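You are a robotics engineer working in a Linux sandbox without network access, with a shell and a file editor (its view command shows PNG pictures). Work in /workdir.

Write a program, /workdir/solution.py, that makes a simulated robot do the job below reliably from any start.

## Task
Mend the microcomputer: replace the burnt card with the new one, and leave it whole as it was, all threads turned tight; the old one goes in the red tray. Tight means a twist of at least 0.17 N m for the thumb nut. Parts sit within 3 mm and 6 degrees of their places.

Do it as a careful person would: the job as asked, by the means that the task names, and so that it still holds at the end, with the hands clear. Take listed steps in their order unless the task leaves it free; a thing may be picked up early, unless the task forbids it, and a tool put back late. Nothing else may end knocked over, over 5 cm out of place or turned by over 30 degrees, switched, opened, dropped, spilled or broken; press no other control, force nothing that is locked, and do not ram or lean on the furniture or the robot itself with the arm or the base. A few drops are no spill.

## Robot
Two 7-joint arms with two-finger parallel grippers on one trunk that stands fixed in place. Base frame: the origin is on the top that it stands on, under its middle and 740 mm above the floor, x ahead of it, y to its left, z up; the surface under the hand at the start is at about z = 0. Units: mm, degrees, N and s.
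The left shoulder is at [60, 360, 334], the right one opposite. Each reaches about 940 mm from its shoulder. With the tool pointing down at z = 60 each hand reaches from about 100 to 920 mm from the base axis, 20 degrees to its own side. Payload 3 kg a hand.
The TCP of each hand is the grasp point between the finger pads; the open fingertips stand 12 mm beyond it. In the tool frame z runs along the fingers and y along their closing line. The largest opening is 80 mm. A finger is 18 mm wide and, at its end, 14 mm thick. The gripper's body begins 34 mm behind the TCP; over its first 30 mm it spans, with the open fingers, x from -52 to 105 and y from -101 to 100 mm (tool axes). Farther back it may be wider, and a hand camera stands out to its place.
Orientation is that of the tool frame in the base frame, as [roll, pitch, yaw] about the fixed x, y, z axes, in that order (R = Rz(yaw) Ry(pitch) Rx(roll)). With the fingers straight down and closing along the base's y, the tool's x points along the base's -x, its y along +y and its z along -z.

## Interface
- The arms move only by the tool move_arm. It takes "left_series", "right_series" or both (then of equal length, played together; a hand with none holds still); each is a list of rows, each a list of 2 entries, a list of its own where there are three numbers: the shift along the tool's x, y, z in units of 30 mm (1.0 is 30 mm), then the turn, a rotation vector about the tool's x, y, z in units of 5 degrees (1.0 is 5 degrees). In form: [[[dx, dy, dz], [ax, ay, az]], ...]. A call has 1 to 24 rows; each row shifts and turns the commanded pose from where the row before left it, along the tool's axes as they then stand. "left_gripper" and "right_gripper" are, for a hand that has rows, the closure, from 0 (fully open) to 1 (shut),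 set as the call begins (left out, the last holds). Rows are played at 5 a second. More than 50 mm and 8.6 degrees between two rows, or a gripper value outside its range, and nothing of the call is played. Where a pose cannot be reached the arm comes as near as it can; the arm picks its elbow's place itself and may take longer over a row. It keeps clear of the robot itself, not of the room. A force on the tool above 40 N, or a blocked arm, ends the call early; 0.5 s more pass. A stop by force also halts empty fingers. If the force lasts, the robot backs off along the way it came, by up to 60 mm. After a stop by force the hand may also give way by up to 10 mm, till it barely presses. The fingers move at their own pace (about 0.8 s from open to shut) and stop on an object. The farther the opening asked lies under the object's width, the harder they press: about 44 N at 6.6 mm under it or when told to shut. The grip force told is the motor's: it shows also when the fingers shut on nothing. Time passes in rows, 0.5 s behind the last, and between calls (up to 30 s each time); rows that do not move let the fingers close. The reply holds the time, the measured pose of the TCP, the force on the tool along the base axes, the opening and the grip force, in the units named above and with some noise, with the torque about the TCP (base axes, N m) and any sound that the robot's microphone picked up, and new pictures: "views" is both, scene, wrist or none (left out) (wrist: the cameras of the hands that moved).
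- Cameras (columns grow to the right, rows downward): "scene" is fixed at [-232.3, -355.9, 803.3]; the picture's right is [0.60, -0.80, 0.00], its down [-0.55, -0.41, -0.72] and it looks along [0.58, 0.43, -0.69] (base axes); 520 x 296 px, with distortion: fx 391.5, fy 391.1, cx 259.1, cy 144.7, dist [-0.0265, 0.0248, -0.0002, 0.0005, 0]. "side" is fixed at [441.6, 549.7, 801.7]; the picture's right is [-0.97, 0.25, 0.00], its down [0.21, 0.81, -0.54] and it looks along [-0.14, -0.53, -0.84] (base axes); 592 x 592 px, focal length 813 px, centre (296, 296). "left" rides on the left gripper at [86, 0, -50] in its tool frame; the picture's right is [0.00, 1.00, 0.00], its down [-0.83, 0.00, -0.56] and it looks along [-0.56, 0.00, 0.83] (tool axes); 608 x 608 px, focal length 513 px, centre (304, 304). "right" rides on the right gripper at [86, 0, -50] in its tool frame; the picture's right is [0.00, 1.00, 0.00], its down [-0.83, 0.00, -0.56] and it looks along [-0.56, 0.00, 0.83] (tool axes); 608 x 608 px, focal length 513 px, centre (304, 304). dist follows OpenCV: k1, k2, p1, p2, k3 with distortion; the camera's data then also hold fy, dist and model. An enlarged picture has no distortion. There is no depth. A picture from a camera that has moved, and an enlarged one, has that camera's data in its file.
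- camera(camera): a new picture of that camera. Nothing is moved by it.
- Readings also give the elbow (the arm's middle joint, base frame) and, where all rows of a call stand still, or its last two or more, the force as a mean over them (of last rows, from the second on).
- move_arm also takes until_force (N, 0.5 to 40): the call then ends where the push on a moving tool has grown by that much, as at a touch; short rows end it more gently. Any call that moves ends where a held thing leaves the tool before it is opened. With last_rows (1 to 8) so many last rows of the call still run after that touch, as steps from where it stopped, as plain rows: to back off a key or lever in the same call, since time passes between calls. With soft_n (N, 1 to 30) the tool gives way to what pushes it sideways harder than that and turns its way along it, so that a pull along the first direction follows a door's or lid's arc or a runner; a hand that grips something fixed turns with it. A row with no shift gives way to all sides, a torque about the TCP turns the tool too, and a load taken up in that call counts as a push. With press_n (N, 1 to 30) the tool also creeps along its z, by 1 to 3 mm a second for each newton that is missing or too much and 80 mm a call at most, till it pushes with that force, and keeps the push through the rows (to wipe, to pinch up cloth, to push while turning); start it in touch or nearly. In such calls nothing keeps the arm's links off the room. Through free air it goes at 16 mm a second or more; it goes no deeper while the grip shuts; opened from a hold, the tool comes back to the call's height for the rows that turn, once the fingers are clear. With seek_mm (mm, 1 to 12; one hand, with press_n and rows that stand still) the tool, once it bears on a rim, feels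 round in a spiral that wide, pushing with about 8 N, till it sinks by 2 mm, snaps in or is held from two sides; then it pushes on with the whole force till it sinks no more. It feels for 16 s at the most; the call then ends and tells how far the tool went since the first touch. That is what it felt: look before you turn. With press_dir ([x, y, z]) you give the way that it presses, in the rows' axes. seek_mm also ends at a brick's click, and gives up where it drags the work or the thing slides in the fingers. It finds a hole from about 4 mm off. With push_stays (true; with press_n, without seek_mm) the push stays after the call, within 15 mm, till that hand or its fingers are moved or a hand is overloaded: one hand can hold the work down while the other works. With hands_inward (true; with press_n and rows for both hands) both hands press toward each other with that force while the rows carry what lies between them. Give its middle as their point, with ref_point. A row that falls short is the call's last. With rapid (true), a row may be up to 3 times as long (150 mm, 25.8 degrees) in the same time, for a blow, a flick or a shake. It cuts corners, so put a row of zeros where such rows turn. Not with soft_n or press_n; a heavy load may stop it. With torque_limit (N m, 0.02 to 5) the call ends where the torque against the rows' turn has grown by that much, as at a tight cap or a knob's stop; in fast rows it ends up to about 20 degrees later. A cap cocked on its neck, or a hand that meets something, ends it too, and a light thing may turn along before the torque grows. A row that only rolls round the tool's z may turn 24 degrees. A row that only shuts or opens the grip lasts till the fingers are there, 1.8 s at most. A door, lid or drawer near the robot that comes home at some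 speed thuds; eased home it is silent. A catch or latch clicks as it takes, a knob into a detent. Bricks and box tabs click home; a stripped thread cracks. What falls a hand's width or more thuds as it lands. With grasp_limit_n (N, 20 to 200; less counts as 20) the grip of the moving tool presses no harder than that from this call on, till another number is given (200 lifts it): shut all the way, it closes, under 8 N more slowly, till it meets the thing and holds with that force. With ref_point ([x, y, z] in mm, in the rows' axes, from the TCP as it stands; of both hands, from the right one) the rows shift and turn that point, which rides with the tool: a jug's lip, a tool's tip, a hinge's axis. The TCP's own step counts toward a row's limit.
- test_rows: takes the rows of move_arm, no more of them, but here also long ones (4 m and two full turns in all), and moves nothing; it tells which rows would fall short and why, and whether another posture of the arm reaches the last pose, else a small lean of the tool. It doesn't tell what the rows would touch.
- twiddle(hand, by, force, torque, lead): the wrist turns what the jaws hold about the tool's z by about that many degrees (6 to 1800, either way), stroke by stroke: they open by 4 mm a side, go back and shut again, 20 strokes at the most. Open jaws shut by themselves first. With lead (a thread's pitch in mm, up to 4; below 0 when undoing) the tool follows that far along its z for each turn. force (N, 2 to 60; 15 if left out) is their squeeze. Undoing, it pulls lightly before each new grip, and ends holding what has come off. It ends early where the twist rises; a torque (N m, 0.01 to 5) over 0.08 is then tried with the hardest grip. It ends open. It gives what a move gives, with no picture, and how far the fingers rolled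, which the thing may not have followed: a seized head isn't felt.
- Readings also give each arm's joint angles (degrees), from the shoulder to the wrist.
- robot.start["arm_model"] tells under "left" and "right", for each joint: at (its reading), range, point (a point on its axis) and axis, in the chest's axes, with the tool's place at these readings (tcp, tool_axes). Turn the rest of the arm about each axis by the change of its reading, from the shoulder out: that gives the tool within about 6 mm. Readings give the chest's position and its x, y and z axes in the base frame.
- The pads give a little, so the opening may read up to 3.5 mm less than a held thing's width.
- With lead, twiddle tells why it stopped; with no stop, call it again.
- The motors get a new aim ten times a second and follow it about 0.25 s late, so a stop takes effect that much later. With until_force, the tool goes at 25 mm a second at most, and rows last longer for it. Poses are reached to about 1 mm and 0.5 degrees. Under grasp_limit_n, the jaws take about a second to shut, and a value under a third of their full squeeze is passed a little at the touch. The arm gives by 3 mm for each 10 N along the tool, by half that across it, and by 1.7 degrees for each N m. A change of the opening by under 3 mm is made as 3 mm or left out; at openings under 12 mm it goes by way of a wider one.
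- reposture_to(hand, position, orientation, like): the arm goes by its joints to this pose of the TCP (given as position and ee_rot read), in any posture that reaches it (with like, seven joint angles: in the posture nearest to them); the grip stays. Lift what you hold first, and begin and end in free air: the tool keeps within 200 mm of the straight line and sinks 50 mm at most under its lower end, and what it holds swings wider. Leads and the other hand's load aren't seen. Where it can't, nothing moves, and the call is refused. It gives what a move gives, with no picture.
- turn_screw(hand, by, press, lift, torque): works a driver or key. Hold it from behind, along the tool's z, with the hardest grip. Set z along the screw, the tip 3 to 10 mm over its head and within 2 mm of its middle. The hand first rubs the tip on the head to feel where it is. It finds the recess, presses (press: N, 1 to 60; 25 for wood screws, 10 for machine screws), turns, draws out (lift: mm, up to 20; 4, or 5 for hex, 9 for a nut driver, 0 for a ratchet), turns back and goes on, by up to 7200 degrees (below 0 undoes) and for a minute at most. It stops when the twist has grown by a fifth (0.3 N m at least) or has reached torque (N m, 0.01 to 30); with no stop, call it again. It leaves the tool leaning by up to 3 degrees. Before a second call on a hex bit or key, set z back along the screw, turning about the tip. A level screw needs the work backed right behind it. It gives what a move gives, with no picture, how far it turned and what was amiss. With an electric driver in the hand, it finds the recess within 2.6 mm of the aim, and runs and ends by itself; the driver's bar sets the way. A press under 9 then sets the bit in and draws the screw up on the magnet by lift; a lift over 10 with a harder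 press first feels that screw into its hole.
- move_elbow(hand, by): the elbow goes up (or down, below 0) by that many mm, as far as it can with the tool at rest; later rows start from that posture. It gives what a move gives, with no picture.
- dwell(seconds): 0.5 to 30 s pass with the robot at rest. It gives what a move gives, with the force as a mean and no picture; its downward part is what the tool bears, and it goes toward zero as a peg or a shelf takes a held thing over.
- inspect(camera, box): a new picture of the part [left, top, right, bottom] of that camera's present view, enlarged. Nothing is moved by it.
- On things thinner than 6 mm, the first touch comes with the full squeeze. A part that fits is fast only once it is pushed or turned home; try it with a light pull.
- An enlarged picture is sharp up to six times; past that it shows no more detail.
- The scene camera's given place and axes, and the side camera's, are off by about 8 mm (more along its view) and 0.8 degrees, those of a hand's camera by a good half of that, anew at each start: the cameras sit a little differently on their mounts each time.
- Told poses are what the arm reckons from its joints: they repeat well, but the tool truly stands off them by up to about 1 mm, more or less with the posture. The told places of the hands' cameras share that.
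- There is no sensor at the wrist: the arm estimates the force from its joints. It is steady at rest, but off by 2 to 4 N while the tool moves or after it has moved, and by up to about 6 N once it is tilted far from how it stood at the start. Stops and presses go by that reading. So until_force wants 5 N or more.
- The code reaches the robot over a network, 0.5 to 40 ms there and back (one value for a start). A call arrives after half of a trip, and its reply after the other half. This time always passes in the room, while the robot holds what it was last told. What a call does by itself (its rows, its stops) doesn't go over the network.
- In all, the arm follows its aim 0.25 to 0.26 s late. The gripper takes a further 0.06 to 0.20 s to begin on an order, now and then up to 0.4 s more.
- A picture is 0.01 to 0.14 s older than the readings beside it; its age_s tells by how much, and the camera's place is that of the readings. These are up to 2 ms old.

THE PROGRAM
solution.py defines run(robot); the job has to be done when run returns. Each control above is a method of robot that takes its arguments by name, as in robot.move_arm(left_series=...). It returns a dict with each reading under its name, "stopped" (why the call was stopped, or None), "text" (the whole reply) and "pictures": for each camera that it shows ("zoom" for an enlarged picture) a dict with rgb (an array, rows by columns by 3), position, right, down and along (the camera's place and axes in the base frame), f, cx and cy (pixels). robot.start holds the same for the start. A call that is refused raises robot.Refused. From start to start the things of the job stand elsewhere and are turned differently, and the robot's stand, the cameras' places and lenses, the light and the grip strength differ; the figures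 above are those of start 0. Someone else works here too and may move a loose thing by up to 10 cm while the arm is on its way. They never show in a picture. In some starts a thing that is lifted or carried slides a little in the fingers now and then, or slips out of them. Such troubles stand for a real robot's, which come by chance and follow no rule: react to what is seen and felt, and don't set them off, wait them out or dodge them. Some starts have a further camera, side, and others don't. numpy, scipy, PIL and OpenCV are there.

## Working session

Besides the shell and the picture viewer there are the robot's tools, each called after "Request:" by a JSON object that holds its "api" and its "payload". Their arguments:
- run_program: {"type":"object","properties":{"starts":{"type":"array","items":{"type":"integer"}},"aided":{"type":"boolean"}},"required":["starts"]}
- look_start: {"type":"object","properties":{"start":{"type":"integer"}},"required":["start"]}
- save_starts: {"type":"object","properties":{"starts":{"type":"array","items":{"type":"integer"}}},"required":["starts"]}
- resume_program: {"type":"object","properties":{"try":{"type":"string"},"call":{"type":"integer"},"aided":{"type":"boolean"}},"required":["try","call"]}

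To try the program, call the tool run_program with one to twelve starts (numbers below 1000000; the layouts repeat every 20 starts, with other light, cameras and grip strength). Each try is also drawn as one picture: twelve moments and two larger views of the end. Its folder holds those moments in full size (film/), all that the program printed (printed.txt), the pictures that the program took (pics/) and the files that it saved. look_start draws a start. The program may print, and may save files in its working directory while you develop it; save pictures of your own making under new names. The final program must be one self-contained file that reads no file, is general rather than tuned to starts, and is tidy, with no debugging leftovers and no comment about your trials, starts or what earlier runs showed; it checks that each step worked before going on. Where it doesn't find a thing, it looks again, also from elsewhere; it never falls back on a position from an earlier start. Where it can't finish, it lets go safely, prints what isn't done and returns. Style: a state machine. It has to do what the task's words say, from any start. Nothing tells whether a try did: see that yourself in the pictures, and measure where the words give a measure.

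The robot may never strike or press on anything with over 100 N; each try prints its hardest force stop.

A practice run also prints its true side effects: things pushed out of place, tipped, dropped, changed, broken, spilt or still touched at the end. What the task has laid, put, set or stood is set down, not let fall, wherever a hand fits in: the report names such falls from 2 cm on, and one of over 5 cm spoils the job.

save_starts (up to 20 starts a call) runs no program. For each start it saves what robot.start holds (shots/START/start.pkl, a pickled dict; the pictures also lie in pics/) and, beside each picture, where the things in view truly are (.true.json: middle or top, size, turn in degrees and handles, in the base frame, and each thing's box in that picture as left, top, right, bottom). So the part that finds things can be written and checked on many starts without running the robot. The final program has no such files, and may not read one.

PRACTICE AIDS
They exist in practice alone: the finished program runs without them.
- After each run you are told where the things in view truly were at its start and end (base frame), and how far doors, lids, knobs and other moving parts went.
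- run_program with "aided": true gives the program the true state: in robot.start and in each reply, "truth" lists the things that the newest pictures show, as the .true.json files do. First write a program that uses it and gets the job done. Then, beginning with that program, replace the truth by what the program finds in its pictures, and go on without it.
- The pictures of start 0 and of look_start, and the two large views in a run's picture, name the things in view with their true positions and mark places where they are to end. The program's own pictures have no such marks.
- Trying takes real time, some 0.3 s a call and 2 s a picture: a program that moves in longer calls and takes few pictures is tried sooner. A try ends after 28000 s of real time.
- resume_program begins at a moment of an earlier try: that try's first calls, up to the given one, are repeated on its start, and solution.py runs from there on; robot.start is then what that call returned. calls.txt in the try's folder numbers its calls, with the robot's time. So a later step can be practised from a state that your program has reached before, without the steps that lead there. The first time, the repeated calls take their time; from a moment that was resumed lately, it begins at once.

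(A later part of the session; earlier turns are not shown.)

```bash
cd /workdir/dev; cat things.py room.py
```

```text
def blobs(view, colour, size):
    """The middles of the picture's best patches of a colour and about this size (mm)."""
    span, image = view.span(size), view.colours[colour] * view.clear
    level = cv2.GaussianBlur(cv2.blur(image, (span, span)) - cv2.blur(image, (3 * span, 3 * span)), (0, 0), span / 8)
    found = []
    while len(found) < 40 and level.max() > 0.12:
        row, column = np.unravel_index(level.argmax(), level.shape)
        found.append((column, row))
        cv2.circle(level, (int(column), int(row)), span, 0, -1)
    return np.array(found, float).reshape(-1, 2)


class Patch:
    """Points of a thing that have a colour. Given a normal, they show only from that side."""
    sharpness = 1

    def __init__(self, colour, points, normal=None, grazing=0.15):
        self.colour, self.points, self.normal, self.grazing = colour, np.array(points, float), normal, grazing

    def shown(self, view, poses):
        """Where the points are at each pose, and how well they face the camera."""
        spots = carry_each(poses, self.points)
        if self.normal is None:
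            return spots, 1.0
        sight = view.eye - spots[:, 0]
        facing = np.sum(sight * (poses[:, :3, :3] @ self.normal), 1) / np.linalg.norm(sight, axis=1)
        return spots, ramp(facing, self.grazing, self.grazing + 0.25)[:, None]


class Halo(Patch):
    """A ring that faces the camera and keeps a margin round some points of a thing."""
    RING = arc((0, 0, 0), 1, count=20).points

    def __init__(self, colour, points, margin, sharpness=1):
        super().__init__(colour, points)
        self.margin, self.sharpness = margin, sharpness

    def shown(self, view, poses):
        spots, ring = carry_each(poses, self.points), self.RING @ view.T[:3, :3].T
        middle = spots.mean(1, keepdims=True)
        return middle + (((spots - middle) @ ring.T).max(1) + self.margin)[..., None] * ring, 1.0


def painted(views, poses, paint):
    """How well the pictures' colours agree with a list of patches at each of several poses, from 0 to 1."""
    total, weight = 0.3 * np.log(0.3), 0.3
    for view in views:
        for patch in paint:
            spots, facing = patch.shown(view, poses)
            uv = view.project(spots)
            seen = view.sees(uv) * facing
            agreement = np.sum(view.sample(view.colours[patch.colour], uv) * seen, 1) / (seen.sum(1) + 1e-6)
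            total, weight = total + seen.mean(1) * np.log(agreement ** patch.sharpness + 0.02), weight + seen.mean(1)
    return np.exp(total / weight)


def orientations(leans, yaws, rolls=(0,)):
    return np.array([turn('z', yaw) @ turn('x', lean) @ turn('y', roll) for lean in leans for yaw in yaws for roll in rolls])


class Thing:
    """A part of the job. `T` is its pose, or None while it is lost; `last` is the pose it was last known in.

    For finding it, a kind of thing gives its `paint` and `solids`, the `centre` and `size` of its first patch,
    the `heights` at which that may be, and the `turns` it may lie in. For holding it, it gives the `handle` point
    and how far beyond the TCP that should be (`depth`); the fingers close along its x axis. It comes free within
    `lift` mm and `pull` N, lies on the bench at the tilts `rests`, and is fitted with the hand's tilt within `leans`.
    It can be drawn along the bench by pressing on one of its `pads`.
    """
    slack, axes, halo, level, leans, contrast = (3, 3, 2, 3, 3, 3), [1, 2], [], 3, (-15, 20), 1.0

    def __init__(self, name):
        self.name, self.T, self.last, self.twin = name, None, None, None

    def lose(self, last=None):
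        self.T, self.last = None, self.last if last is None else last

    @property
    def middle(self):
        return carry(self.last, self.centre)

    @property
    def bottom(self):
        return carry(self.last, self.cloud)[:, 2].min()

    def guesses(self, views, near=None, heights=None):
        """Rough poses with their scores, best first: a few at each patch of its colour."""
        colour, found = self.paint[0].colour, []
        seeds = blobs(views[0], colour, self.size)
        if near is not None:
            seeds = seeds[np.linalg.norm(views[0].on_plane(seeds, near[2]) - near, axis=1) < 75][:4]
        core = [Patch(colour, self.centre + self.size * block(*[(-0.3, 0.3)] * 3, 0.3))] + self.halo
        turns = np.array([pose(-R @ self.centre, R) for R in self.turns])
        for uv in seeds[:8]:
            middles = np.array([pose(views[0].on_plane(uv, z) + shift) for z in heights or self.heights
                                for shift in self.size * block((-0.2, 0.2), (-0.2, 0.2), (0, 0), 0.1)])
            middles = middles[np.argsort(-painted(views, middles @ pose(-self.centre), core))[:30]]
            likely = turns[np.argsort(-self.likeness(views, middles[0] @ turns))[:200]]
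            poses = (middles[:, None] @ likely).reshape(-1, 4, 4)
            scores = self.likeness(views, poses)
            for _ in range(1 if near is None else 3):
                best = poses[scores.argmax()]
                found.append(self.polish(views, best))
                scores[np.sum(poses[:, :3, self.axes] * best[:3, self.axes], 1).min(1) > 0.9] = 0
        return sorted(found, key=first, reverse=True)

    def candidates(self, views, near=None):
        """Rough poses from two pictures, best first."""
        guesses = [guess for pair in (views, views[::-1]) if pair for guess in self.guesses(pair, near)]
        return sorted(((score, T) for score, T in guesses if score > 0.35 and not self.is_twin(T)), key=first, reverse=True)

    def shortlist(self, views, near):
        return self.candidates(views, near)[:10]

    def identify(self, views, near):
        """How sure it is, from about 1 on, that the thing lies near a point, and its pose there."""
        def judged(score, T, reaches):
            merit, T = self.refit(views, T, reaches)
            sure = merit * self.possible(T[None])[0] + score / 2 + 0.04 * self.kept_turn(T)
            return sure * (not self.is_twin(T)), T, score

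        fits = sorted((judged(*guess, (18, 10, 6, 3, 2)) for guess in self.shortlist(views, near)), key=first)
        jolts = nudge(np.random.default_rng(0).normal(size=(8, 6)) * self.slack * (0.4, 0.4, 0.4, 1.5, 1.5, 1.5))
        fits += [judged(score, T @ jolt, (8, 5, 3, 2)) for _, T, score in fits[-4:] for jolt in jolts]
        return max(fits, key=first, default=(0, None))[:2]

    def likeness(self, views, poses):
        return painted(views, poses, self.paint) * self.possible(poses)

    def possible(self, poses):
        """1 for each pose that it can have, down to 0 for one that takes it through something."""
        return ramp((poses[:, 2, :3] @ self.cloud.T).min(1) + poses[:, 2, 3], -16, -5)

    def polish(self, views, T):
        """The score and the pose near T that the colours bear out best."""
        trials = np.random.default_rng(0).normal(size=(150, 6)) * self.slack * (1, 1, 1, 3, 3, 3)
        about = pose(self.centre)
        for scale in (1.0, 0.7, 0.5, 0.3):
            scores = self.likeness(views, T @ about @ nudge(scale * trials) @ inv(about))
            T = T @ about @ nudge(scale * trials[np.argsort(-scores)[:8]].mean(0)) @ inv(about)
        return self.likeness(views, T[None])[0], T

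    def model_at(self, T):
        return Model(self.solids)

    def refit(self, views, T, reaches=(12, 6, 3, 2)):
        """A better pose near T, and how well edges and colours bear it out, from 0 to 1."""
        T, share = fit(views, self.model_at(T), T, self.slack, reaches)
        len(views) > 1 or note('    refit', self.name, show(T), 'share %.2f' % share, self.paint and painted(views, T[None], self.paint).round(2))  #dev
        return share / self.contrast * min(1, painted(views, T[None], self.paint)[0] / 0.6 if self.paint else 1), T

    def measure(self, view):
        return self.refit([view], self.T)

    def is_twin(self, T):
        """True if a pose is that of the other thing of its kind."""
        if self.twin is None or self.twin.last is None:
            return False
        return np.linalg.norm(carry(T - self.twin.last, [self.handle, self.cloud.mean(0)]), axis=1).min() < 0.6 * self.width

    def kept_turn(self, T):
        """1 if a pose is turned like the last one, down to -1 for the opposite."""
        return np.sum(T[:3, self.axes] * self.last[:3, self.axes], 0).min()

    def fit_in_hand(self, view, tool, hold):
        """Seeks it round its supposed place between the fingers. Returns the share of edges found and the hold."""
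        about = pose(carry(hold, self.handle))
        slides = np.insert(block((-9, 9), (-6, 15), (-48, 48), 3), [1, 2, 3], 0, axis=1)
        slides = slides[np.argsort(np.linalg.norm(slides * (1, 1, 1, 1, 0.5, 1), axis=1))]
        starts = tool @ about @ nudge(slides) @ inv(about) @ hold
        best = (0.0, starts[0])
        for T in self.likely_starts(view, starts):
            T, share = fit([view], self.model_in_hand, T, (1, 3, 3, 5, 1.5, 1.5), (12, 6, 3, 2))
            note('    in hand', show(inv(tool) @ T), 'share %.2f' % share)  #dev
            best = max(best, (share - self.doubt(view, T), T), key=first)
            if best[0] > self.sure:
                break
        return best[0], inv(tool) @ best[1]

    def doubt(self, view, T):
        """How much the colours speak against a pose in the hand."""
        return 0

    def likely_starts(self, view, starts):
        """Most often it has kept its place or sunk straight down."""
        return [*(raised(starts[0], -depth) for depth in range(0, 24, 3)), *starts[1:24]]

    def laid_flat(self, T):
        return T

    def grip(self, T, R):
        """The tool pose with the orientation R that takes it at the pose T."""
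        return self.off_floor(T, pose(carry(T, self.handle), R) @ pose((0, 0, -self.depth)))

    def off_floor(self, T, tool):
        """Raises a tool pose till the fingertips are clear of what the thing lies on."""
        floor = max(carry(T, self.cloud)[:, 2].min(), 0)
        return raised(tool, max(0, floor + 1.2 - carry(tool, finger_cloud(self.opening))[:, 2].min()))

    def is_pinched(self, hold):
        return False

    def squared(self, hold):
        """A hold as the closed fingers make it: centred, and with its x axis on their line."""
        if abs(hold[1, 2]) > 0.6 or self.is_pinched(hold):
            return hold
        x, z = np.array([0, np.copysign(1, hold[1, 0]), 0]), hold[:3, 2] * (1, 0, 1)
        z = z / np.linalg.norm(z)
        return pose(carry(hold, self.handle) * (1, 0, 1), np.column_stack([x, np.cross(z, x), z])) @ pose(-self.handle)


class Tray(Thing):
    FLOOR = 4.0
    rim = np.vstack([block((x, x), (-57, 57), (26, 26)) for x in (-57, 57)]
                    + [block((-57, 57), (y, y), (26, 26)) for y in (-57, 57)])
    cloud = np.vstack([rim, block((-50, 50), (-50, 50), (0, 0), 25)])
    solids = [box((-57.5, 57.5), (-57.5, 57.5), (0, 26), 2)]
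    paint = [Patch('red', block((-53, 53), (-53, 53), (24, 24), 13)), Patch('not red', rim * (1.13, 1.13, 1))]
    centre, size, heights, turns = np.array([0, 0, 24]), 90, [24], orientations([0], range(-45, 45, 5))
    slack, contrast = (4, 4, 0, 0, 0, 3), 0.65


class Card(Thing):
    """Its frame lies in the middle of the tab's top, with the chips toward -y. It is held by the tab's ends."""
    cloud = np.vstack([block((-35, 35), (0, 0), (-70, -12)), block((-18, 18), (-4.5, 4.5), (-16, 0), 18)])
    solids = [box((-18, 18), (-4.5, 4.5), (-16, 0), 1), box((-35, 35), (-0.8, 0.8), (-62, -12)),
              box((-17.5, 27.5), (-0.8, 0.8), (-70, -61))]
    body = np.vstack([block((-35, 35), (0, 0), (-62, -12), 2), block((-17, 27), (0, 0), (-70, -64), 2),
                      block((-18, 18), (-4.5, 4.5), (-16, 0), 3)])
    tab = Model([box((-18, 18), (-4.5, 4.5), (-8, 8), 1)])
    chips = np.array([(x, 0, z) for x in (-21, -7, 7, 21) for z in (-30, -35, -49)], float)
    board = np.vstack([block((x, x), (0, 0), (-57, -15), 7) for x in (-32, 32)] + [chips])
    paint = [Patch('yellow', block((-16, 16), (-2.5, 2.5), (-14, -2), 5)), Patch('board', board),
             Patch('not green', chips - (0, 3, 0), (0, -1, 0)), Patch('green', chips, (0, 1, 0)),
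             Halo('not yellow', block((-17, 17), (-4, 4), (-15, -1), 40), 2.5, sharpness=4)]
    foot = [Patch('yellow', block((-15, 25), (0, 0), (-68.5, -64), 1.5)), Patch('green', block((-33, 33), (0, 0), (-60.5, -60.5), 2))]
    centre, size, heights = np.array([0, 0, -8]), 14, range(4, 150, 3)
    turns = np.vstack([orientations((0, 15, -15, 88, -88), range(0, 360, 10)),
                       orientations((0, 15, -15), range(0, 360, 15), (-70, -45, -30, -15, 15, 30, 45, 70)),
                       orientations((0, 20, -20), range(0, 360, 20), range(95, 266, 24)),
                       orientations((30, -30, 50, -50, 70, -70), range(0, 360, 20), range(-90, 91, 30))])
    handle, depth, width, opening, squeeze, lift, pull = np.array([0, 0, -8]), 10.4, 35.5, 50, 60, 45, 9
    rests, leans, model_in_hand, sure = (90, -90), (-17, 28), Model(solids), 0.84
    pads = np.array([(0, 0, -8), (0, 0, -35), (-18, 0, -35), (18, 0, -35), (0, 0, -52)])

    def __init__(self, name, cage):
        super().__init__(name)
        self.cage, self.handled = cage, False

    def possible(self, poses):
        return super().possible(poses) * ramp(self.cage.clash(carry_each(poses, self.cloud)), 0.25, 0.02)

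    def shortlist(self, views, near):
        """In the cage the board hardly stands out, so the tab is also fitted alone, and then tried every way round."""
        found, about, tabs = super().shortlist(views, near), pose(self.handle), []
        for (_, T), roll in product(found, (0, 30, -30)):
            T, share = fit(views, self.tab, T @ about @ pose(R=turn('x', roll)), (4, 4, 4, 25, 20, 20), (14, 8, 5, 3, 2))
            tabs.append((-share * painted(views, (T @ inv(about))[None], self.paint[:1] + self.paint[4:])[0], T))
        poses = [T @ pose(R=R) @ inv(about) for _, T in sorted(tabs, key=first)[:4]
                 for R in (np.eye(3), *(turn(axis, 180) for axis in 'xyz'))]
        return found + [(self.likeness(views, T[None])[0], T) for T in poses]

    def model_at(self, T):
        """Standing, it is in its stand or in the cage, and only its top shows."""
        return self.top if tilt_of(T) < 25 else Model(self.solids)

    def top(self, eye):
        edges = Model(self.solids)(eye)
        return edges.where(edges.points[:, 2] > -27)

    def kept_turn(self, T):
        """A card that fell from the hand and still stands will hardly have turned its back."""
        kept = super().kept_turn(T) * self.handled
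        return 5 * kept if kept < 0 and max(tilt_of(T), tilt_of(self.last)) < 30 else kept

    def fit_in_hand(self, view, tool, hold):
        """In the hand, it shows plainly which side has the chips."""
        self.handled = True
        holds = np.array([hold, hold @ pose(R=turn('z', 180))])
< truncated lines 282-323 >
...) @ tool, block((-9, 9), (0, 0), (-8, FINGERTIP), 1))
            level = finger[np.abs(finger[:, 1]) < 2, 2]
            if len(level) > 20 and tilt_of(tool) > 123 and side * T[2, 1] > -2:
                found.append(self.off_floor(T, pose(T[:3, 2] * (-10.9 - level.min())) @ tool))
        return found


class BurntCard(Card):
    paint = [Patch('yellow', block((-16, -4), (-2.5, 2.5), (-14, -2), 4)), *Card.paint[1:3], Card.paint[4],
             Patch('not yellow', block((5, 9), (-2, 2), (-10, -4), 3))]
    centre, size, leans = np.array([-10, 0, -8]), 11, (-180, 180)


class Nut(Thing):
    """Its frame lies in the middle of its top. `side` tells its stud; `height` is how far above its seat it is on it."""
    LENGTH = 17.0
    cloud = np.vstack([arc((0, 0, z), radius, count=16).points for radius, z in ((12, 0), (12, -10), (6.5, -LENGTH))])
    solids = [round_body(((11.7, 0), (12.6, -0.9), (12.6, -9.4), (11.7, -10.3))), round_body(((6.5, -9.5), (6.5, -LENGTH)))]
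    hole = arc((0, 0, 0), 3.5, count=20, hole=True)
    halo = [Halo('not dark', [(0, 0, -5)], 19)]
    paint = [Patch('dark', np.vstack([arc((0, 0, z), 10.5, count=12).points for z in (-1.5, -8.5)])), *halo,
             Patch('dark', arc((0, 0, 0), 5, count=6).points, (0, 0, 1)),
             Patch('yellow', arc((0, 0, -15.5), 4, count=8).points, (0, 0, -1), -0.3)]
    centre, size, heights = np.array([0, 0, -5]), 18, range(5, 141, 3)
    turns = np.vstack([orientations((0, 180), [0]), orientations((25, 49, 70, 90, 120, 150), range(0, 360, 15))])
    slack, axes, level = (3, 3, 2, 4, 4, 0), [2], 12
    handle, depth, width, opening, squeeze, lift, pull = centre, 6.0, 23.5, 36, 30, 10, 6
    rests, model_in_hand, sure = (0,), Model(solids, [hole]), 0.88
    pads = np.vstack([centre, arc(centre, 9, count=4).points])

    def __init__(self, name, side):
        super().__init__(name)
        self.side, self.height = side, 0.0

    def lose(self, last=None):
        super().lose(last)
        self.height = None

    def likeness(self, views, poses):
        """Its colours tell little of its tilt; in doubt, it is upright."""
        return super().likeness(views, poses) * (0.95 + 0.05 * ramp(poses[:, 2, 2], 0.9, 1))

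    def model_at(self, T):
        return Model(self.solids if tilt_of(T) > 25 else self.solids[:1], [self.hole])

    def grips(self, T):
        """Any way round, with the middle or the edge of the pads; for a nut that lies, also squarely across its axis."""
        yaws, tilts = list(range(0, 360, 15)), [0, -12, -22, 25, 40, 50]
        if 10 < tilt_of(T) < 170:
            yaws += [np.degrees(np.arctan2(T[1, 2], T[0, 2])) + half for half in (0, 180)]
            tilts += [min(tilt_of(T), 50)]
        return [self.off_floor(T, self.grip(T, hand_pose(0, 0, 0, yaw, tilt)[:3, :3]) @ pose((aside, 0, 0)))
                for yaw, tilt, aside in product(yaws, tilts, (0, 6))]


class Lid(Thing):
    """Its frame lies in the middle of its top face, y through the holes. It is held across its handle."""
    cloud = np.vstack([block((-45, 45), (-82, 82), (-2, -2)), block((-7, 7), (-20, 20), (23, 23))])
    solids = [box((-45, 45), (-82, 82), (-2, 0))]
    paint, centre, heights = None, np.zeros(3), (2, 12, LID_TOP, LID_TOP + 9)
    handle, depth, width, opening, squeeze, lift, pull = np.array([0, 0, 10]), 5.0, 13.5, 34, 40, 16, 9
    rests, model_in_hand, sure = (0,), staticmethod(lid_model), 0.93
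    pads = np.array([(0, 0, 20), (-28, 0, 0), (28, 0, 0), (0, -48, 0), (0, 48, 0)])

    def guesses(self, views, near=None, heights=None):
        """Of the two turns that look alike, the one nearer to its last turn counts."""
        middle, half = (views[0].on_plane(views[0].centre, 50), 200) if near is None else (near, 70)
        yaws = np.arange(-90, 90, 3) + (0 if self.last is None else yaw_of(self.last))
        return spot_lid(views[0], middle, half, self.heights if heights is None else heights, yaws)

    def measure(self, view):
        """The vent slots repeat, so the whole pattern is sought too."""
        starts = [self.T] + [T for _, T in self.guesses([view], self.T[:3, 3], [self.T[2, 3]])]
        return max((self.refit([view], T) for T in starts), key=first)

    def model_at(self, T):
        return lid_model

    def grips(self, T):
        return [self.grip(T, (T @ hand_pose(0, 0, 0, yaw))[:3, :3]) for yaw in (90, -90)]


class Cage(Lid):
    """It has the frame of its closed lid. While it is open, it is seen by the tops of the cards in it."""
    SLOTS, TAB_TOP = (42, 14, -14, -42), -4.4
    cloud = np.vstack([block((-54, 54), (-82, 82), (-LID_TOP, -LID_TOP)), block((-54, 54), (-82, 82), (-75, -75)),
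                       block((-44, 44), (-78, 78), (-3, -3)), [(0, STUD_Y, 12), (0, -STUD_Y, 12)]])
    tabs = [Patch('red', block((-16, 16), (40, 44), (-18, -6), 5)), Patch('blue', block((-16, 16), (-16, -12), (-18, -6), 5))]
    centre, size, closed, filled = np.array([0, 42, -12]), 14, True, SLOTS

    @property
    def slack(self):
        return (3, 3, 1, 0.4, 0.4, 2) if self.closed else (3, 3, 0, 0, 0, 2)

    @property
    def turns(self):
        return orientations([0], yaw_of(self.last) + np.arange(-60, 61, 4))

    @property
    def paint(self):
        return None if self.closed else self.tabs

    @property
    def pillars(self):
        """Its floor, end walls, studs, rails, guides and cards."""
        found = [(0, 0, 54, 82, -85)]
        for s in (-1, 1):
            found += [(0, s * STUD_Y, 43, 7, -3), (0, s * STUD_Y, 3, 3, 12), (s * 40, 0, 2, 65, -35)]
            found += [(s * 36.5, y, 3.5, 5, -25) for y in self.SLOTS]
        return found + [(0, y, *size) for y in self.filled for size in ((18, 4.5, self.TAB_TOP), (35, 1, self.TAB_TOP - 12))]

    def clash(self, points):
        """For each set of points, the share that is cut off from the rest by the cage's sides or its cards."""
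        x, y, z = np.moveaxis(carry(inv(self.last), points), -1, 0)
        bays = np.where((np.abs(x) < 42) & (np.abs(y) < STUD_Y), np.searchsorted(sorted(self.filled), y), -1)
        shares = np.array([np.mean((bays == bay) & (z < -20), -1) for bay in range(-1, 5)])
        return shares.sum(0) - shares.max(0)

    def slot(self, y):
        """The pose of a card that is home in a slot."""
        return self.T @ pose((0, y, self.TAB_TOP))

    def model_at(self, T):
        return lid_model if self.closed else self.card_tops

    def refit(self, *arguments):
        merit, T = super().refit(*arguments)
        return merit, upright(*T[:2, 3], LID_TOP, yaw_of(T))

    def card_tops(self, eye):
        tops = [Solid(solid.corners + (0, y, self.TAB_TOP)) for y in self.filled for solid in Card.solids[:2]]
        edges = Model(tops, screens=[box((-43, 43), (y - 7, y + 7), (-80, -3)) for y in (-STUD_Y, STUD_Y)])(eye)
        return edges.where(edges.points[:, 2] > -24)

    def guesses(self, views, near=None, heights=None):
        if self.closed:
            return Lid.guesses(self, views, near, [LID_TOP])
        return Thing.guesses(self, views, near, [LID_TOP + self.centre[2]])


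class Room:
    """Heights of what stands on the bench, on a grid; what was not seen to be bare top counts as tall."""
    CELL, CORNER, SHAPE = 4.0, np.array([-60.0, -620.0]), (190, 350)
    UNKNOWN, WALL = 130.0, 400.0

    def __init__(self, views, shoulders, work):
        self.xy = self.CORNER + self.CELL * np.stack(np.indices(self.SHAPE), -1)
        pixels = [view.project(np.dstack([self.xy, np.zeros(self.SHAPE)])) for view in views]
        seen = np.array([view.sees(uv) for view, uv in zip(views, pixels)])
        warm, green = np.moveaxis([view.sample(view.hues, uv) for view, uv in zip(views, pixels)], -1, 0)
        plain = seen & (np.abs(green - np.median(green[seen])) < 0.3)
        mat, wood = np.percentile(warm[plain], (6, 80))
        bare = plain & ((np.abs(warm - mat) < 0.16) | (np.abs(warm - wood - 0.14) < 0.33))
        blocked = cv2.morphologyEx((~bare.any(0)).astype(np.uint8), cv2.MORPH_OPEN, np.ones((3, 3)))
        self.fixed = np.where(seen.any(0), self.UNKNOWN * blocked, self.WALL)
        self.add_leaflet(blocked * seen.any(0), 1 - blocked, work)
        robot = [((0, 0), 66, 110), ((-20, 0), 50, self.WALL)] + [(shoulder, 104, self.WALL) for shoulder in shoulders]
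        for centre, radius, height in robot:
            self.fixed[np.linalg.norm(self.xy - centre, axis=-1) < radius] = height
        self.fixed[(self.xy[..., 0] < -40) | (self.xy[..., 0] > BENCH_DEPTH)] = self.WALL
        self.things, self.grown = {}, {}

    def add_leaflet(self, blocked, bare, work):
        """Finds the leaflet, a tall board that leans back behind the work, as a wedge."""
        behind = (self.xy[..., 0] > work[0] + 80) & (np.abs(self.xy[..., 1] - work[1]) < 260)
        steps = self.CELL * np.arange(-70, 71)
        grid = np.stack(np.meshgrid(steps, steps, indexing='ij'), -1)
        evidence = cv2.copyMakeBorder(np.float32(blocked) - bare, 70, 70, 70, 70, cv2.BORDER_CONSTANT)
        best, foot = 0.6, None
        for yaw in range(-40, 41, 2):
            depth, along = np.moveaxis(grid @ turn('z', yaw)[:2, :2], -1, 0)
            board = (depth >= 0) & (depth < 60) & (np.abs(along) < 210)
            around = (depth > -30) & (depth < 60) & (np.abs(along) < 240)
            score = cv2.matchTemplate(evidence, np.float32(2 * board) - around, cv2.TM_CCORR) / around.sum() * behind
            cell = np.unravel_index(score.argmax(), score.shape)
            if score[cell] > best:
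                best, foot = score[cell], upright(*self.xy[cell], 0, yaw)
        note('leaflet', round(best, 2), show(foot))  #dev
        if foot is not None:
            depth, along = np.moveaxis((self.xy - foot[:2, 3]) @ foot[:2, :2], -1, 0)
            wedge = (depth > -12) & (np.abs(along) < 215)
            self.fixed[wedge] = np.where(depth > 200, self.WALL, np.clip(2 * depth + 15, 0, 270))[wedge]

    def cells(self, points):
        cells = np.round((points[..., :2] - self.CORNER) / self.CELL).astype(int)
        return tuple(np.moveaxis(np.clip(cells, 0, np.subtract(self.SHAPE, 1)), -1, 0))

    def spread(self, heights, margin):
        size = 2 * round(margin / self.CELL) + 1
        return cv2.dilate(heights, cv2.getStructuringElement(cv2.MORPH_ELLIPSE, (size, size)))

    def place(self, name, points):
        """Notes where a known thing stands now. The first time, it takes the place of its blot in the map."""
        heights = np.zeros(self.SHAPE)
        np.maximum.at(heights, self.cells(points), np.maximum(points[:, 2], 2))
        if name not in self.things:
            outline = cv2.convexHull(np.int32(np.column_stack(self.cells(points)[::-1])))
            blot = self.spread(cv2.fillConvexPoly(np.zeros(self.SHAPE, np.uint8), outline, 1), 24)
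            self.fixed[(blot > 0) & (self.fixed == self.UNKNOWN)] = 0
        self.things[name], self.grown = heights, {}

    def remove(self, name):
        self.things[name], self.grown = np.zeros(self.SHAPE), {}

    def gap(self, points, margin=10):
        """How far each set of points (..., n, 3) stays above what stands within `margin` of it."""
        if margin not in self.grown:
            self.grown[margin] = self.spread(np.max([self.fixed, *self.things.values()], 0), margin)
        return np.min(points[..., 2] - self.grown[margin][self.cells(points)], -1)

    def height(self, points, margin):
        """The height of the tallest thing within `margin` of each set of points, seen from above."""
        return -self.gap(points * (1, 1, 0), margin)

    def crowding(self, tools, opening):
        """A cost for each tool pose: 0 where the hand is well clear of everything, 50 or more where it may touch."""
        body, fingers = carry_each(tools, HAND_BODY), carry_each(tools, finger_cloud(opening))
        return sum(cost * (self.gap(body, margin) < 4) + cost / 2 * (self.gap(fingers, margin) < 0.5)
                   for margin, cost in ((4, 100), (12, 10), (20, 3)))

    def safe_heights(self, tools, cloud):
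        """For each tool pose, the height at which a cloud (tool frame) is well clear of what is below it."""
        points = carry_each(tools, cloud) - tools[:, None, 2:3, 3] * UP
        return np.minimum(np.maximum(15 - self.gap(points), 30 - points[..., 2].min(1)), 350)

    def ways_out(self, footprint):
        """Ways to draw a footprint along the bench, each a series of shifts and turns, with costs for what it bumps into."""
        about, shares = pose(footprint.mean(0)), np.linspace(0, 1, 13)[:, None] ** (1, 1, 1, 1, 1, 2)
        moves = np.array([(*shift, 0, 0, yaw) for far in (25, 45, 70, 100, 140)
                          for shift in arc((0, 0, 0), far, count=24).points for yaw in (0, -20, 20, -45, 45, -80, 80)])
        ways = about @ nudge((moves[:, None] * shares).reshape(-1, 6)) @ inv(about)
        bumps = (self.height(carry_each(ways, footprint)[:, :, None], 8) > 1).mean(1).reshape(len(moves), -1)
        costs = 800 * (bumps - np.minimum.accumulate(bumps, 1)).max(1) + 100 * bumps.mean(1) + 300 * bumps[:, -1]
        return ways.reshape(len(moves), -1, 4, 4), costs + np.linalg.norm(moves * (1, 1, 1, 1, 1, 2), axis=1) / 15

    def overhang(self, frames):
        """A cost for working at places so near to something tall that the forearm may brush it."""
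        to_wall, to_leaflet = (self.CELL * cv2.distanceTransform(np.uint8(~tall), cv2.DIST_L2, 5)[self.cells(frames[:, :3, 3])]
                               for tall in (self.fixed == self.WALL, (self.fixed > 150) & (self.fixed < self.WALL)))
        return 400 * ramp(to_wall, 150, 100) + 300 * ramp(to_leaflet, 215, 140)

    def free_spot(self, uses, footprint, opening):
        """The best shift and turn along the bench for a thing's footprint and the (arm, tool pose) pairs that go with it."""
        places = np.dstack([self.xy, np.zeros(self.SHAPE)])[::4, ::4].reshape(-1, 1, 3)
        frames = nudge([(*place, 0, 0, yaw) for place in places[self.height(places, 30) < 1, 0] for yaw in range(0, 360, 15)])
        arm, tools = uses[0][0], frames @ uses[0][1]
        costs = (np.linalg.norm((tools - arm.T)[:, :2, 3], axis=1) + 0.6 * np.abs(arm.heading(tools) - arm.heading(arm.T))
                 + 8 * sum(user.strain(frames @ T) for user, T in uses) + self.overhang(frames))
        order = np.argsort(costs)[:np.isfinite(costs).sum()]
        for some in np.array_split(order, len(order) // 4000 + 1):
            under = carry_each(frames[some], footprint)
            crowding = sum(self.crowding(frames[some] @ T, opening) for _, T in uses)
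            crowding = crowding + sum(cost * (self.height(under, margin) > 1) for margin, cost in ((16, 100), (28, 8), (44, 4)))
            best = np.argsort(costs[some] + 12 * crowding)
            for frame in frames[some][best[crowding[best] < 30][:40]]:
                if all(user.reaches(frame @ T) for user, T in uses):
                    return frame
        return None
```

```bash
cd /workdir/dev; sed -n 305,528p job.py
```

```text
    def tightness(self, thing, tools, opening):
        """Of some tool poses at a thing, those that the hand fits in, each with a cost for how little room the fingers have."""
        tools = np.reshape(tools, (-1, 4, 4))
        self.room.remove(thing.name)
        crowding = np.maximum(*(self.room.crowding(drawn_back(tools, back), opening) for back in (0, 25)))
        self.room.place(thing.name, carry(thing.T, thing.cloud))
        tools, costs = tools[crowding < 100], crowding[crowding < 100]
        for T, pillars in ((self.cage.last, self.cage.pillars), (self.stand, STAND_PILLARS)):
            costs = costs + (0 if T is None else 3 * rubbing(inv(T) @ tools, opening, pillars))
        return zip(costs, tools)

    def plan_grip(self, thing):
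        """The arm and tool pose of the best way to take a thing, and its tightness."""
        options = []
        for tight, T in self.tightness(thing, thing.grips(thing.T), thing.opening):
            hold = inv(T) @ thing.T
            aside = np.hypot(*carry(inv(hold), (0, 0, thing.depth))[:2])
            cost = tight + 0.15 * abs(lean_of(hold)) + 30 * abs(hold[1, 2]) + 2 * aside + 12 * self.missed(T, 15, 12)
            options += [(cost + arm.strain(T) + 8 * (arm is not self.usual[thing]) + self.hindrance(thing, arm, hold), arm, T, tight)
                        for arm in (self.left, self.right)]
        for cost, arm, T, tight in sorted(options, key=first):
            if arm.reaches(T) and arm.reaches(drawn_back(T, 45)):
                note('    grip', arm.hand, round(cost, 1), 'tight', round(tight), show(T))  #dev
                return arm, T, tight
        return None, None, np.inf

    def missed(self, T, shift, angle):
        """How often the hand has failed at a pose about like this one."""
        return sum(distance(T, miss) < shift and angle_between(T, miss) < angle for miss in self.misses)

    def plan_drag(self, thing):
        """The arm and the tool poses for drawing a thing along the bench to where it can be gripped; None for both if none."""
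        room, flat = self.room, thing.laid_flat(thing.T)
        room.remove(thing.name)
        ways, costs = room.ways_out(carry(flat, thing.cloud))
        grips = (ways[:, -1:] @ np.array(thing.grips(flat))[::5]).reshape(-1, 4, 4)
        ease = room.crowding(grips, thing.opening) + np.minimum(self.left.strain(grips), self.right.strain(grips))
        costs += np.minimum(ease.reshape(len(ways), -1).min(1), 120)
        tools = np.array([drawn_back(hand_pose(*pad + (4 + abs(tilt) / 4) * UP, yaw, tilt), FINGERTIP)
                          for pad in carry(thing.T, thing.pads) for yaw in range(0, 360, 10) for tilt in (0, -20, 20, 35, 50)])
        tools = tools[room.crowding(tools, PRESS_OPENING) < 100]
        awkward = 30 * (1 + tools[:, 2, 2]) + [8 * self.missed(T, 12, 180) for T in tools]
        options = []
        for k in np.argsort(costs)[:60]:
            paths = (ways[k, ::3, None] @ tools).reshape(-1, 4, 4)
            crowding = room.crowding(paths, PRESS_OPENING).reshape(5, -1).max(0)
            for arm in (self.left, self.right):
                total = costs[k] + awkward + crowding + arm.strain(paths).reshape(5, -1).max(0) + 3 * (arm is not self.arm)
                options += [(total[j], arm, ways[k] @ tools[j]) for j in np.argsort(total)[:4] if total[j] < 260 and crowding[j] < 100]
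        room.place(thing.name, carry(thing.T, thing.cloud))
        for cost, arm, path in sorted(options, key=first):
            if abs(arm.heading(path[-1]) - arm.heading(path[0])) < 90 and arm.reaches(path[0]) and arm.reaches(path[-1]):
                note('    drag', arm.hand, round(cost, 1), show(path[0]), show(path[-1]))  #dev
                return arm, path
        return None, None

    def drag(self, thing):
        """Presses the fingertips on a thing and draws it out into the open. False if there is no way to."""
        arm, path = self.plan_drag(thing)
        if arm is None:
            return False
        self.use(arm)
        self.travel(raised(path[0], 45), opening=PRESS_OPENING)
        self.misses.append(path[0])
        thing.lose()
        if not arm.feel(raised(path[0], 8), 7, 5) and not arm.feel(raised(path[0], -14), 5, 1.2):
            raise Trouble(f'the fingers missed the {thing.name}')
        way = path @ inv(path[0])
        arm.play(arm.rows(way @ arm.T, 2.5), press_n=5, press_dir=(-arm.T[2, :3]).tolist())
        thing.lose(way[-1] @ thing.laid_flat(thing.last))
        arm.go(raised(arm.T, 45), 15)
        return True

    def plan_pinch(self, card, worst):
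        """The arm, tool pose and opening of the best way to take a card by its faces, if that is less tight than `worst`."""
        options = []
        for opening in (13, 20):
            for tight, T in self.tightness(card, card.pinches(card.T, opening), opening):
                tight += 20 * self.missed(T, 10, 180)
                bite = np.sum(np.all(np.abs(carry(inv(T) @ card.T, card.body)) < (9, 20, FINGERTIP), 1))
                options += [(tight + 500 / bite + arm.strain(T) + 3 * (arm is not self.arm), arm, T, opening)
                            for arm in (self.left, self.right) if tight < worst]
        for cost, arm, T, opening in sorted(options, key=first):
            if arm.reaches(T) and arm.reaches(drawn_back(T, 45)):
                note('    pinch', arm.hand, round(cost, 1), 'worst', round(min(worst, 999)), opening, show(T))  #dev
                return arm, T, opening
        return None, None, None

    def fish(self, card, worst):
        """Draws a card that is wedged in the cage out by its faces, and lays it on the bench. False if there is no way to."""
        arm, grip, opening = self.plan_pinch(card, worst) if isinstance(card, Card) else (None,) * 3
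        if arm is None:
            return False
        self.use(arm)
        self.travel(drawn_back(grip, 45), opening=opening)
        self.approach(grip)
        self.misses.append(grip)
        arm.shut(card)
        if arm.width < 0.3 or arm.feel(raised(arm.T, 90), 10, 2.5):
            arm.open(opening)
            card.lose()
            raise Trouble(f'the {card.name} cannot be drawn out of the cage')
        card.T = raised(card.T, 90)
        self.hold(card)
        low = hand_pose(0, 0, 40)
        spot = self.room.free_spot([(arm, low)], block((-50, 50), (-60, 60), (0, 0)), card.opening)
        if spot is None:
            raise Trouble(f'there is no room for the {card.name}')
        self.travel(raised(spot @ low, 70))
        arm.feel(spot @ low, 5, 2)
        self.release(steady=False)
        return True

    def lies_loose(self, thing):
        """True unless a thing is in or on the cage, or is a card that stands in its stand."""
        outside = np.any(np.abs(carry(inv(self.cage.last) @ thing.T, thing.cloud.mean(0))[:2]) > (44, 80))
        return outside and (tilt_of(thing.T) > 12 or not isinstance(thing, Card))

    def take(self, thing):
        """Grips and lifts a thing. Where the hand has no room, or keeps missing it, it is brought into the open first."""
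        for moves in range(4):
            self.locate(thing)
            arm, grip, tight = self.plan_grip(thing)
            tight += 30 * self.missed(grip, 25, 180) if arm else 0
            if tight < 55 or moves == 3 or not (self.drag(thing) if self.lies_loose(thing) else self.fish(thing, tight - 10)):
                break
        if arm is None:
            raise Trouble(f'there is no way to take the {thing.name}')
        self.use(arm)
        self.travel(drawn_back(grip, 45), opening=thing.opening)
        before = thing.middle
        self.confirm(thing)
        grip = pose(thing.middle - before) @ grip
        self.grasp(thing, min(thing.grips(thing.T), key=lambda T: angle_between(T, grip) + distance(T, grip), default=grip))
        self.lift()

    def approach(self, grip):
        """Feels the way to a grip. True if the hand got there, or nearly."""
        arm = self.arm
        arm.go(drawn_back(grip, 35), 10)
        touched = arm.feel(drawn_back(grip, 6), 9, 5) or arm.feel(grip, 6, 1.5)
        there = distance(arm.T, grip) <= 6
        if touched:
            arm.go(drawn_back(arm.T, 2))
        return there

    def grasp(self, thing, grip):
        if not self.approach(grip) or not self.arm.shut(thing):
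            thing.lose()
            self.misses.append(grip)
            raise Trouble(f'the fingers missed the {thing.name}')
        self.hold(thing)

    def hold(self, thing):
        arm = self.arm
        arm.load, arm.hold, arm.gripped = thing, thing.squared(inv(arm.T) @ thing.T), arm.width
        self.room.remove(thing.name)
        if thing is self.lid:
            self.cage.closed = False

    def lift(self, pull=None):
        """Lifts the load clear of its seat. A card that stands askew is first set straight, so that it does not bind."""
        arm, thing = self.arm, self.arm.load
        T = arm.T @ arm.hold
        if isinstance(thing, Card) and 3 < tilt_of(T) < 25:
            straight = upright(*carry(T, (0, 0, -55)), yaw_of(T)) @ pose((0, 0, 55))
            arm.feel(straight @ inv(arm.hold), 10)
        start = arm.T
        if arm.feel(raised(start, thing.lift), pull or thing.pull, 2.5) or arm.force[2] < -11:
            self.misses.append(start)
            if arm.feel(raised(start, -3), 11, 2):
                self.release(steady=False)
            raise Trouble(f'the {thing.name} is caught')
        self.regard()

    def lower(self, goal):
        """Lowers the load till it touches; that has to be at about the goal's height."""
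        arm = self.arm
        if arm.feel(raised(goal, 10), 9, 5):
            raise Trouble(f'something was in the way of the {arm.load.name}')
        arm.feel(raised(goal, -8), 5, 1.2)

    def release(self, steady=True):
        """Lets the load go and draws the hand back. Unless it stands steady, it has to be sought afterwards."""
        arm, thing = self.arm, self.arm.load
        self.found(thing, arm.T @ arm.hold)
        if not steady:
            thing.lose()
        arm.open(thing.opening)
        arm.go(drawn_back(arm.T, 45), 15)

    def resting(self, tilt):
        """The tool pose over the origin, at this tilt, in which the hand or its load just touches the bench."""
        tool = hand_pose(0, 0, 0, 0, tilt)
        return raised(tool, -carry(tool, self.arm.cloud)[:, 2].min())

    def touch_bench(self, tool, footprint, *next_uses):
        """Sets the load on a free spot that also suits the first of the next uses (arm, tool pose) that it can."""
        arm, thing = self.arm, self.arm.load
        spots = (self.room.free_spot([(arm, raised(tool, 4)), use], footprint, thing.opening) for use in next_uses)
        spot = next((spot for spot in spots if spot is not None), None)
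        note('    spot', show(spot))  #dev
        self.room.remove('doubtful spot')
        if spot is None:
            raise Trouble(f'there is no room for the {thing.name}')
        self.travel(raised(spot @ tool, 30))
        self.room.place('doubtful spot', carry(spot, footprint) * (1, 1, 0))
        self.lower(spot @ tool)
        self.room.remove('doubtful spot')

    def put_down(self):
        """Puts the load on the bench, as nearly at rest as the hand allows, where it can be taken in a better grip."""
        arm, thing, lean = self.arm, self.arm.load, lean_of(self.arm.hold)
        wanted = min((wrap(lean + rest) for rest in thing.rests), key=lambda tilt: abs(tilt - 15))
        tilt = np.clip(wanted, *LOW_TILTS)
        again = hand_pose(0, 0, 18, 0, np.clip(wrap(tilt - lean), *LOW_TILTS))
        taker = arm if self.able(thing, arm, arm.hold) else self.other(arm)
        tool = self.resting(tilt)
        self.touch_bench(tool, carry(tool @ arm.hold, thing.cloud), (taker, again), (arm, again), (arm, raised(tool, 4)))
        self.release(steady=abs(wanted - tilt) < 5 and tilt_of(arm.T @ arm.hold) < 15)
        if thing.T is not None:
            self.confirm(thing)
```

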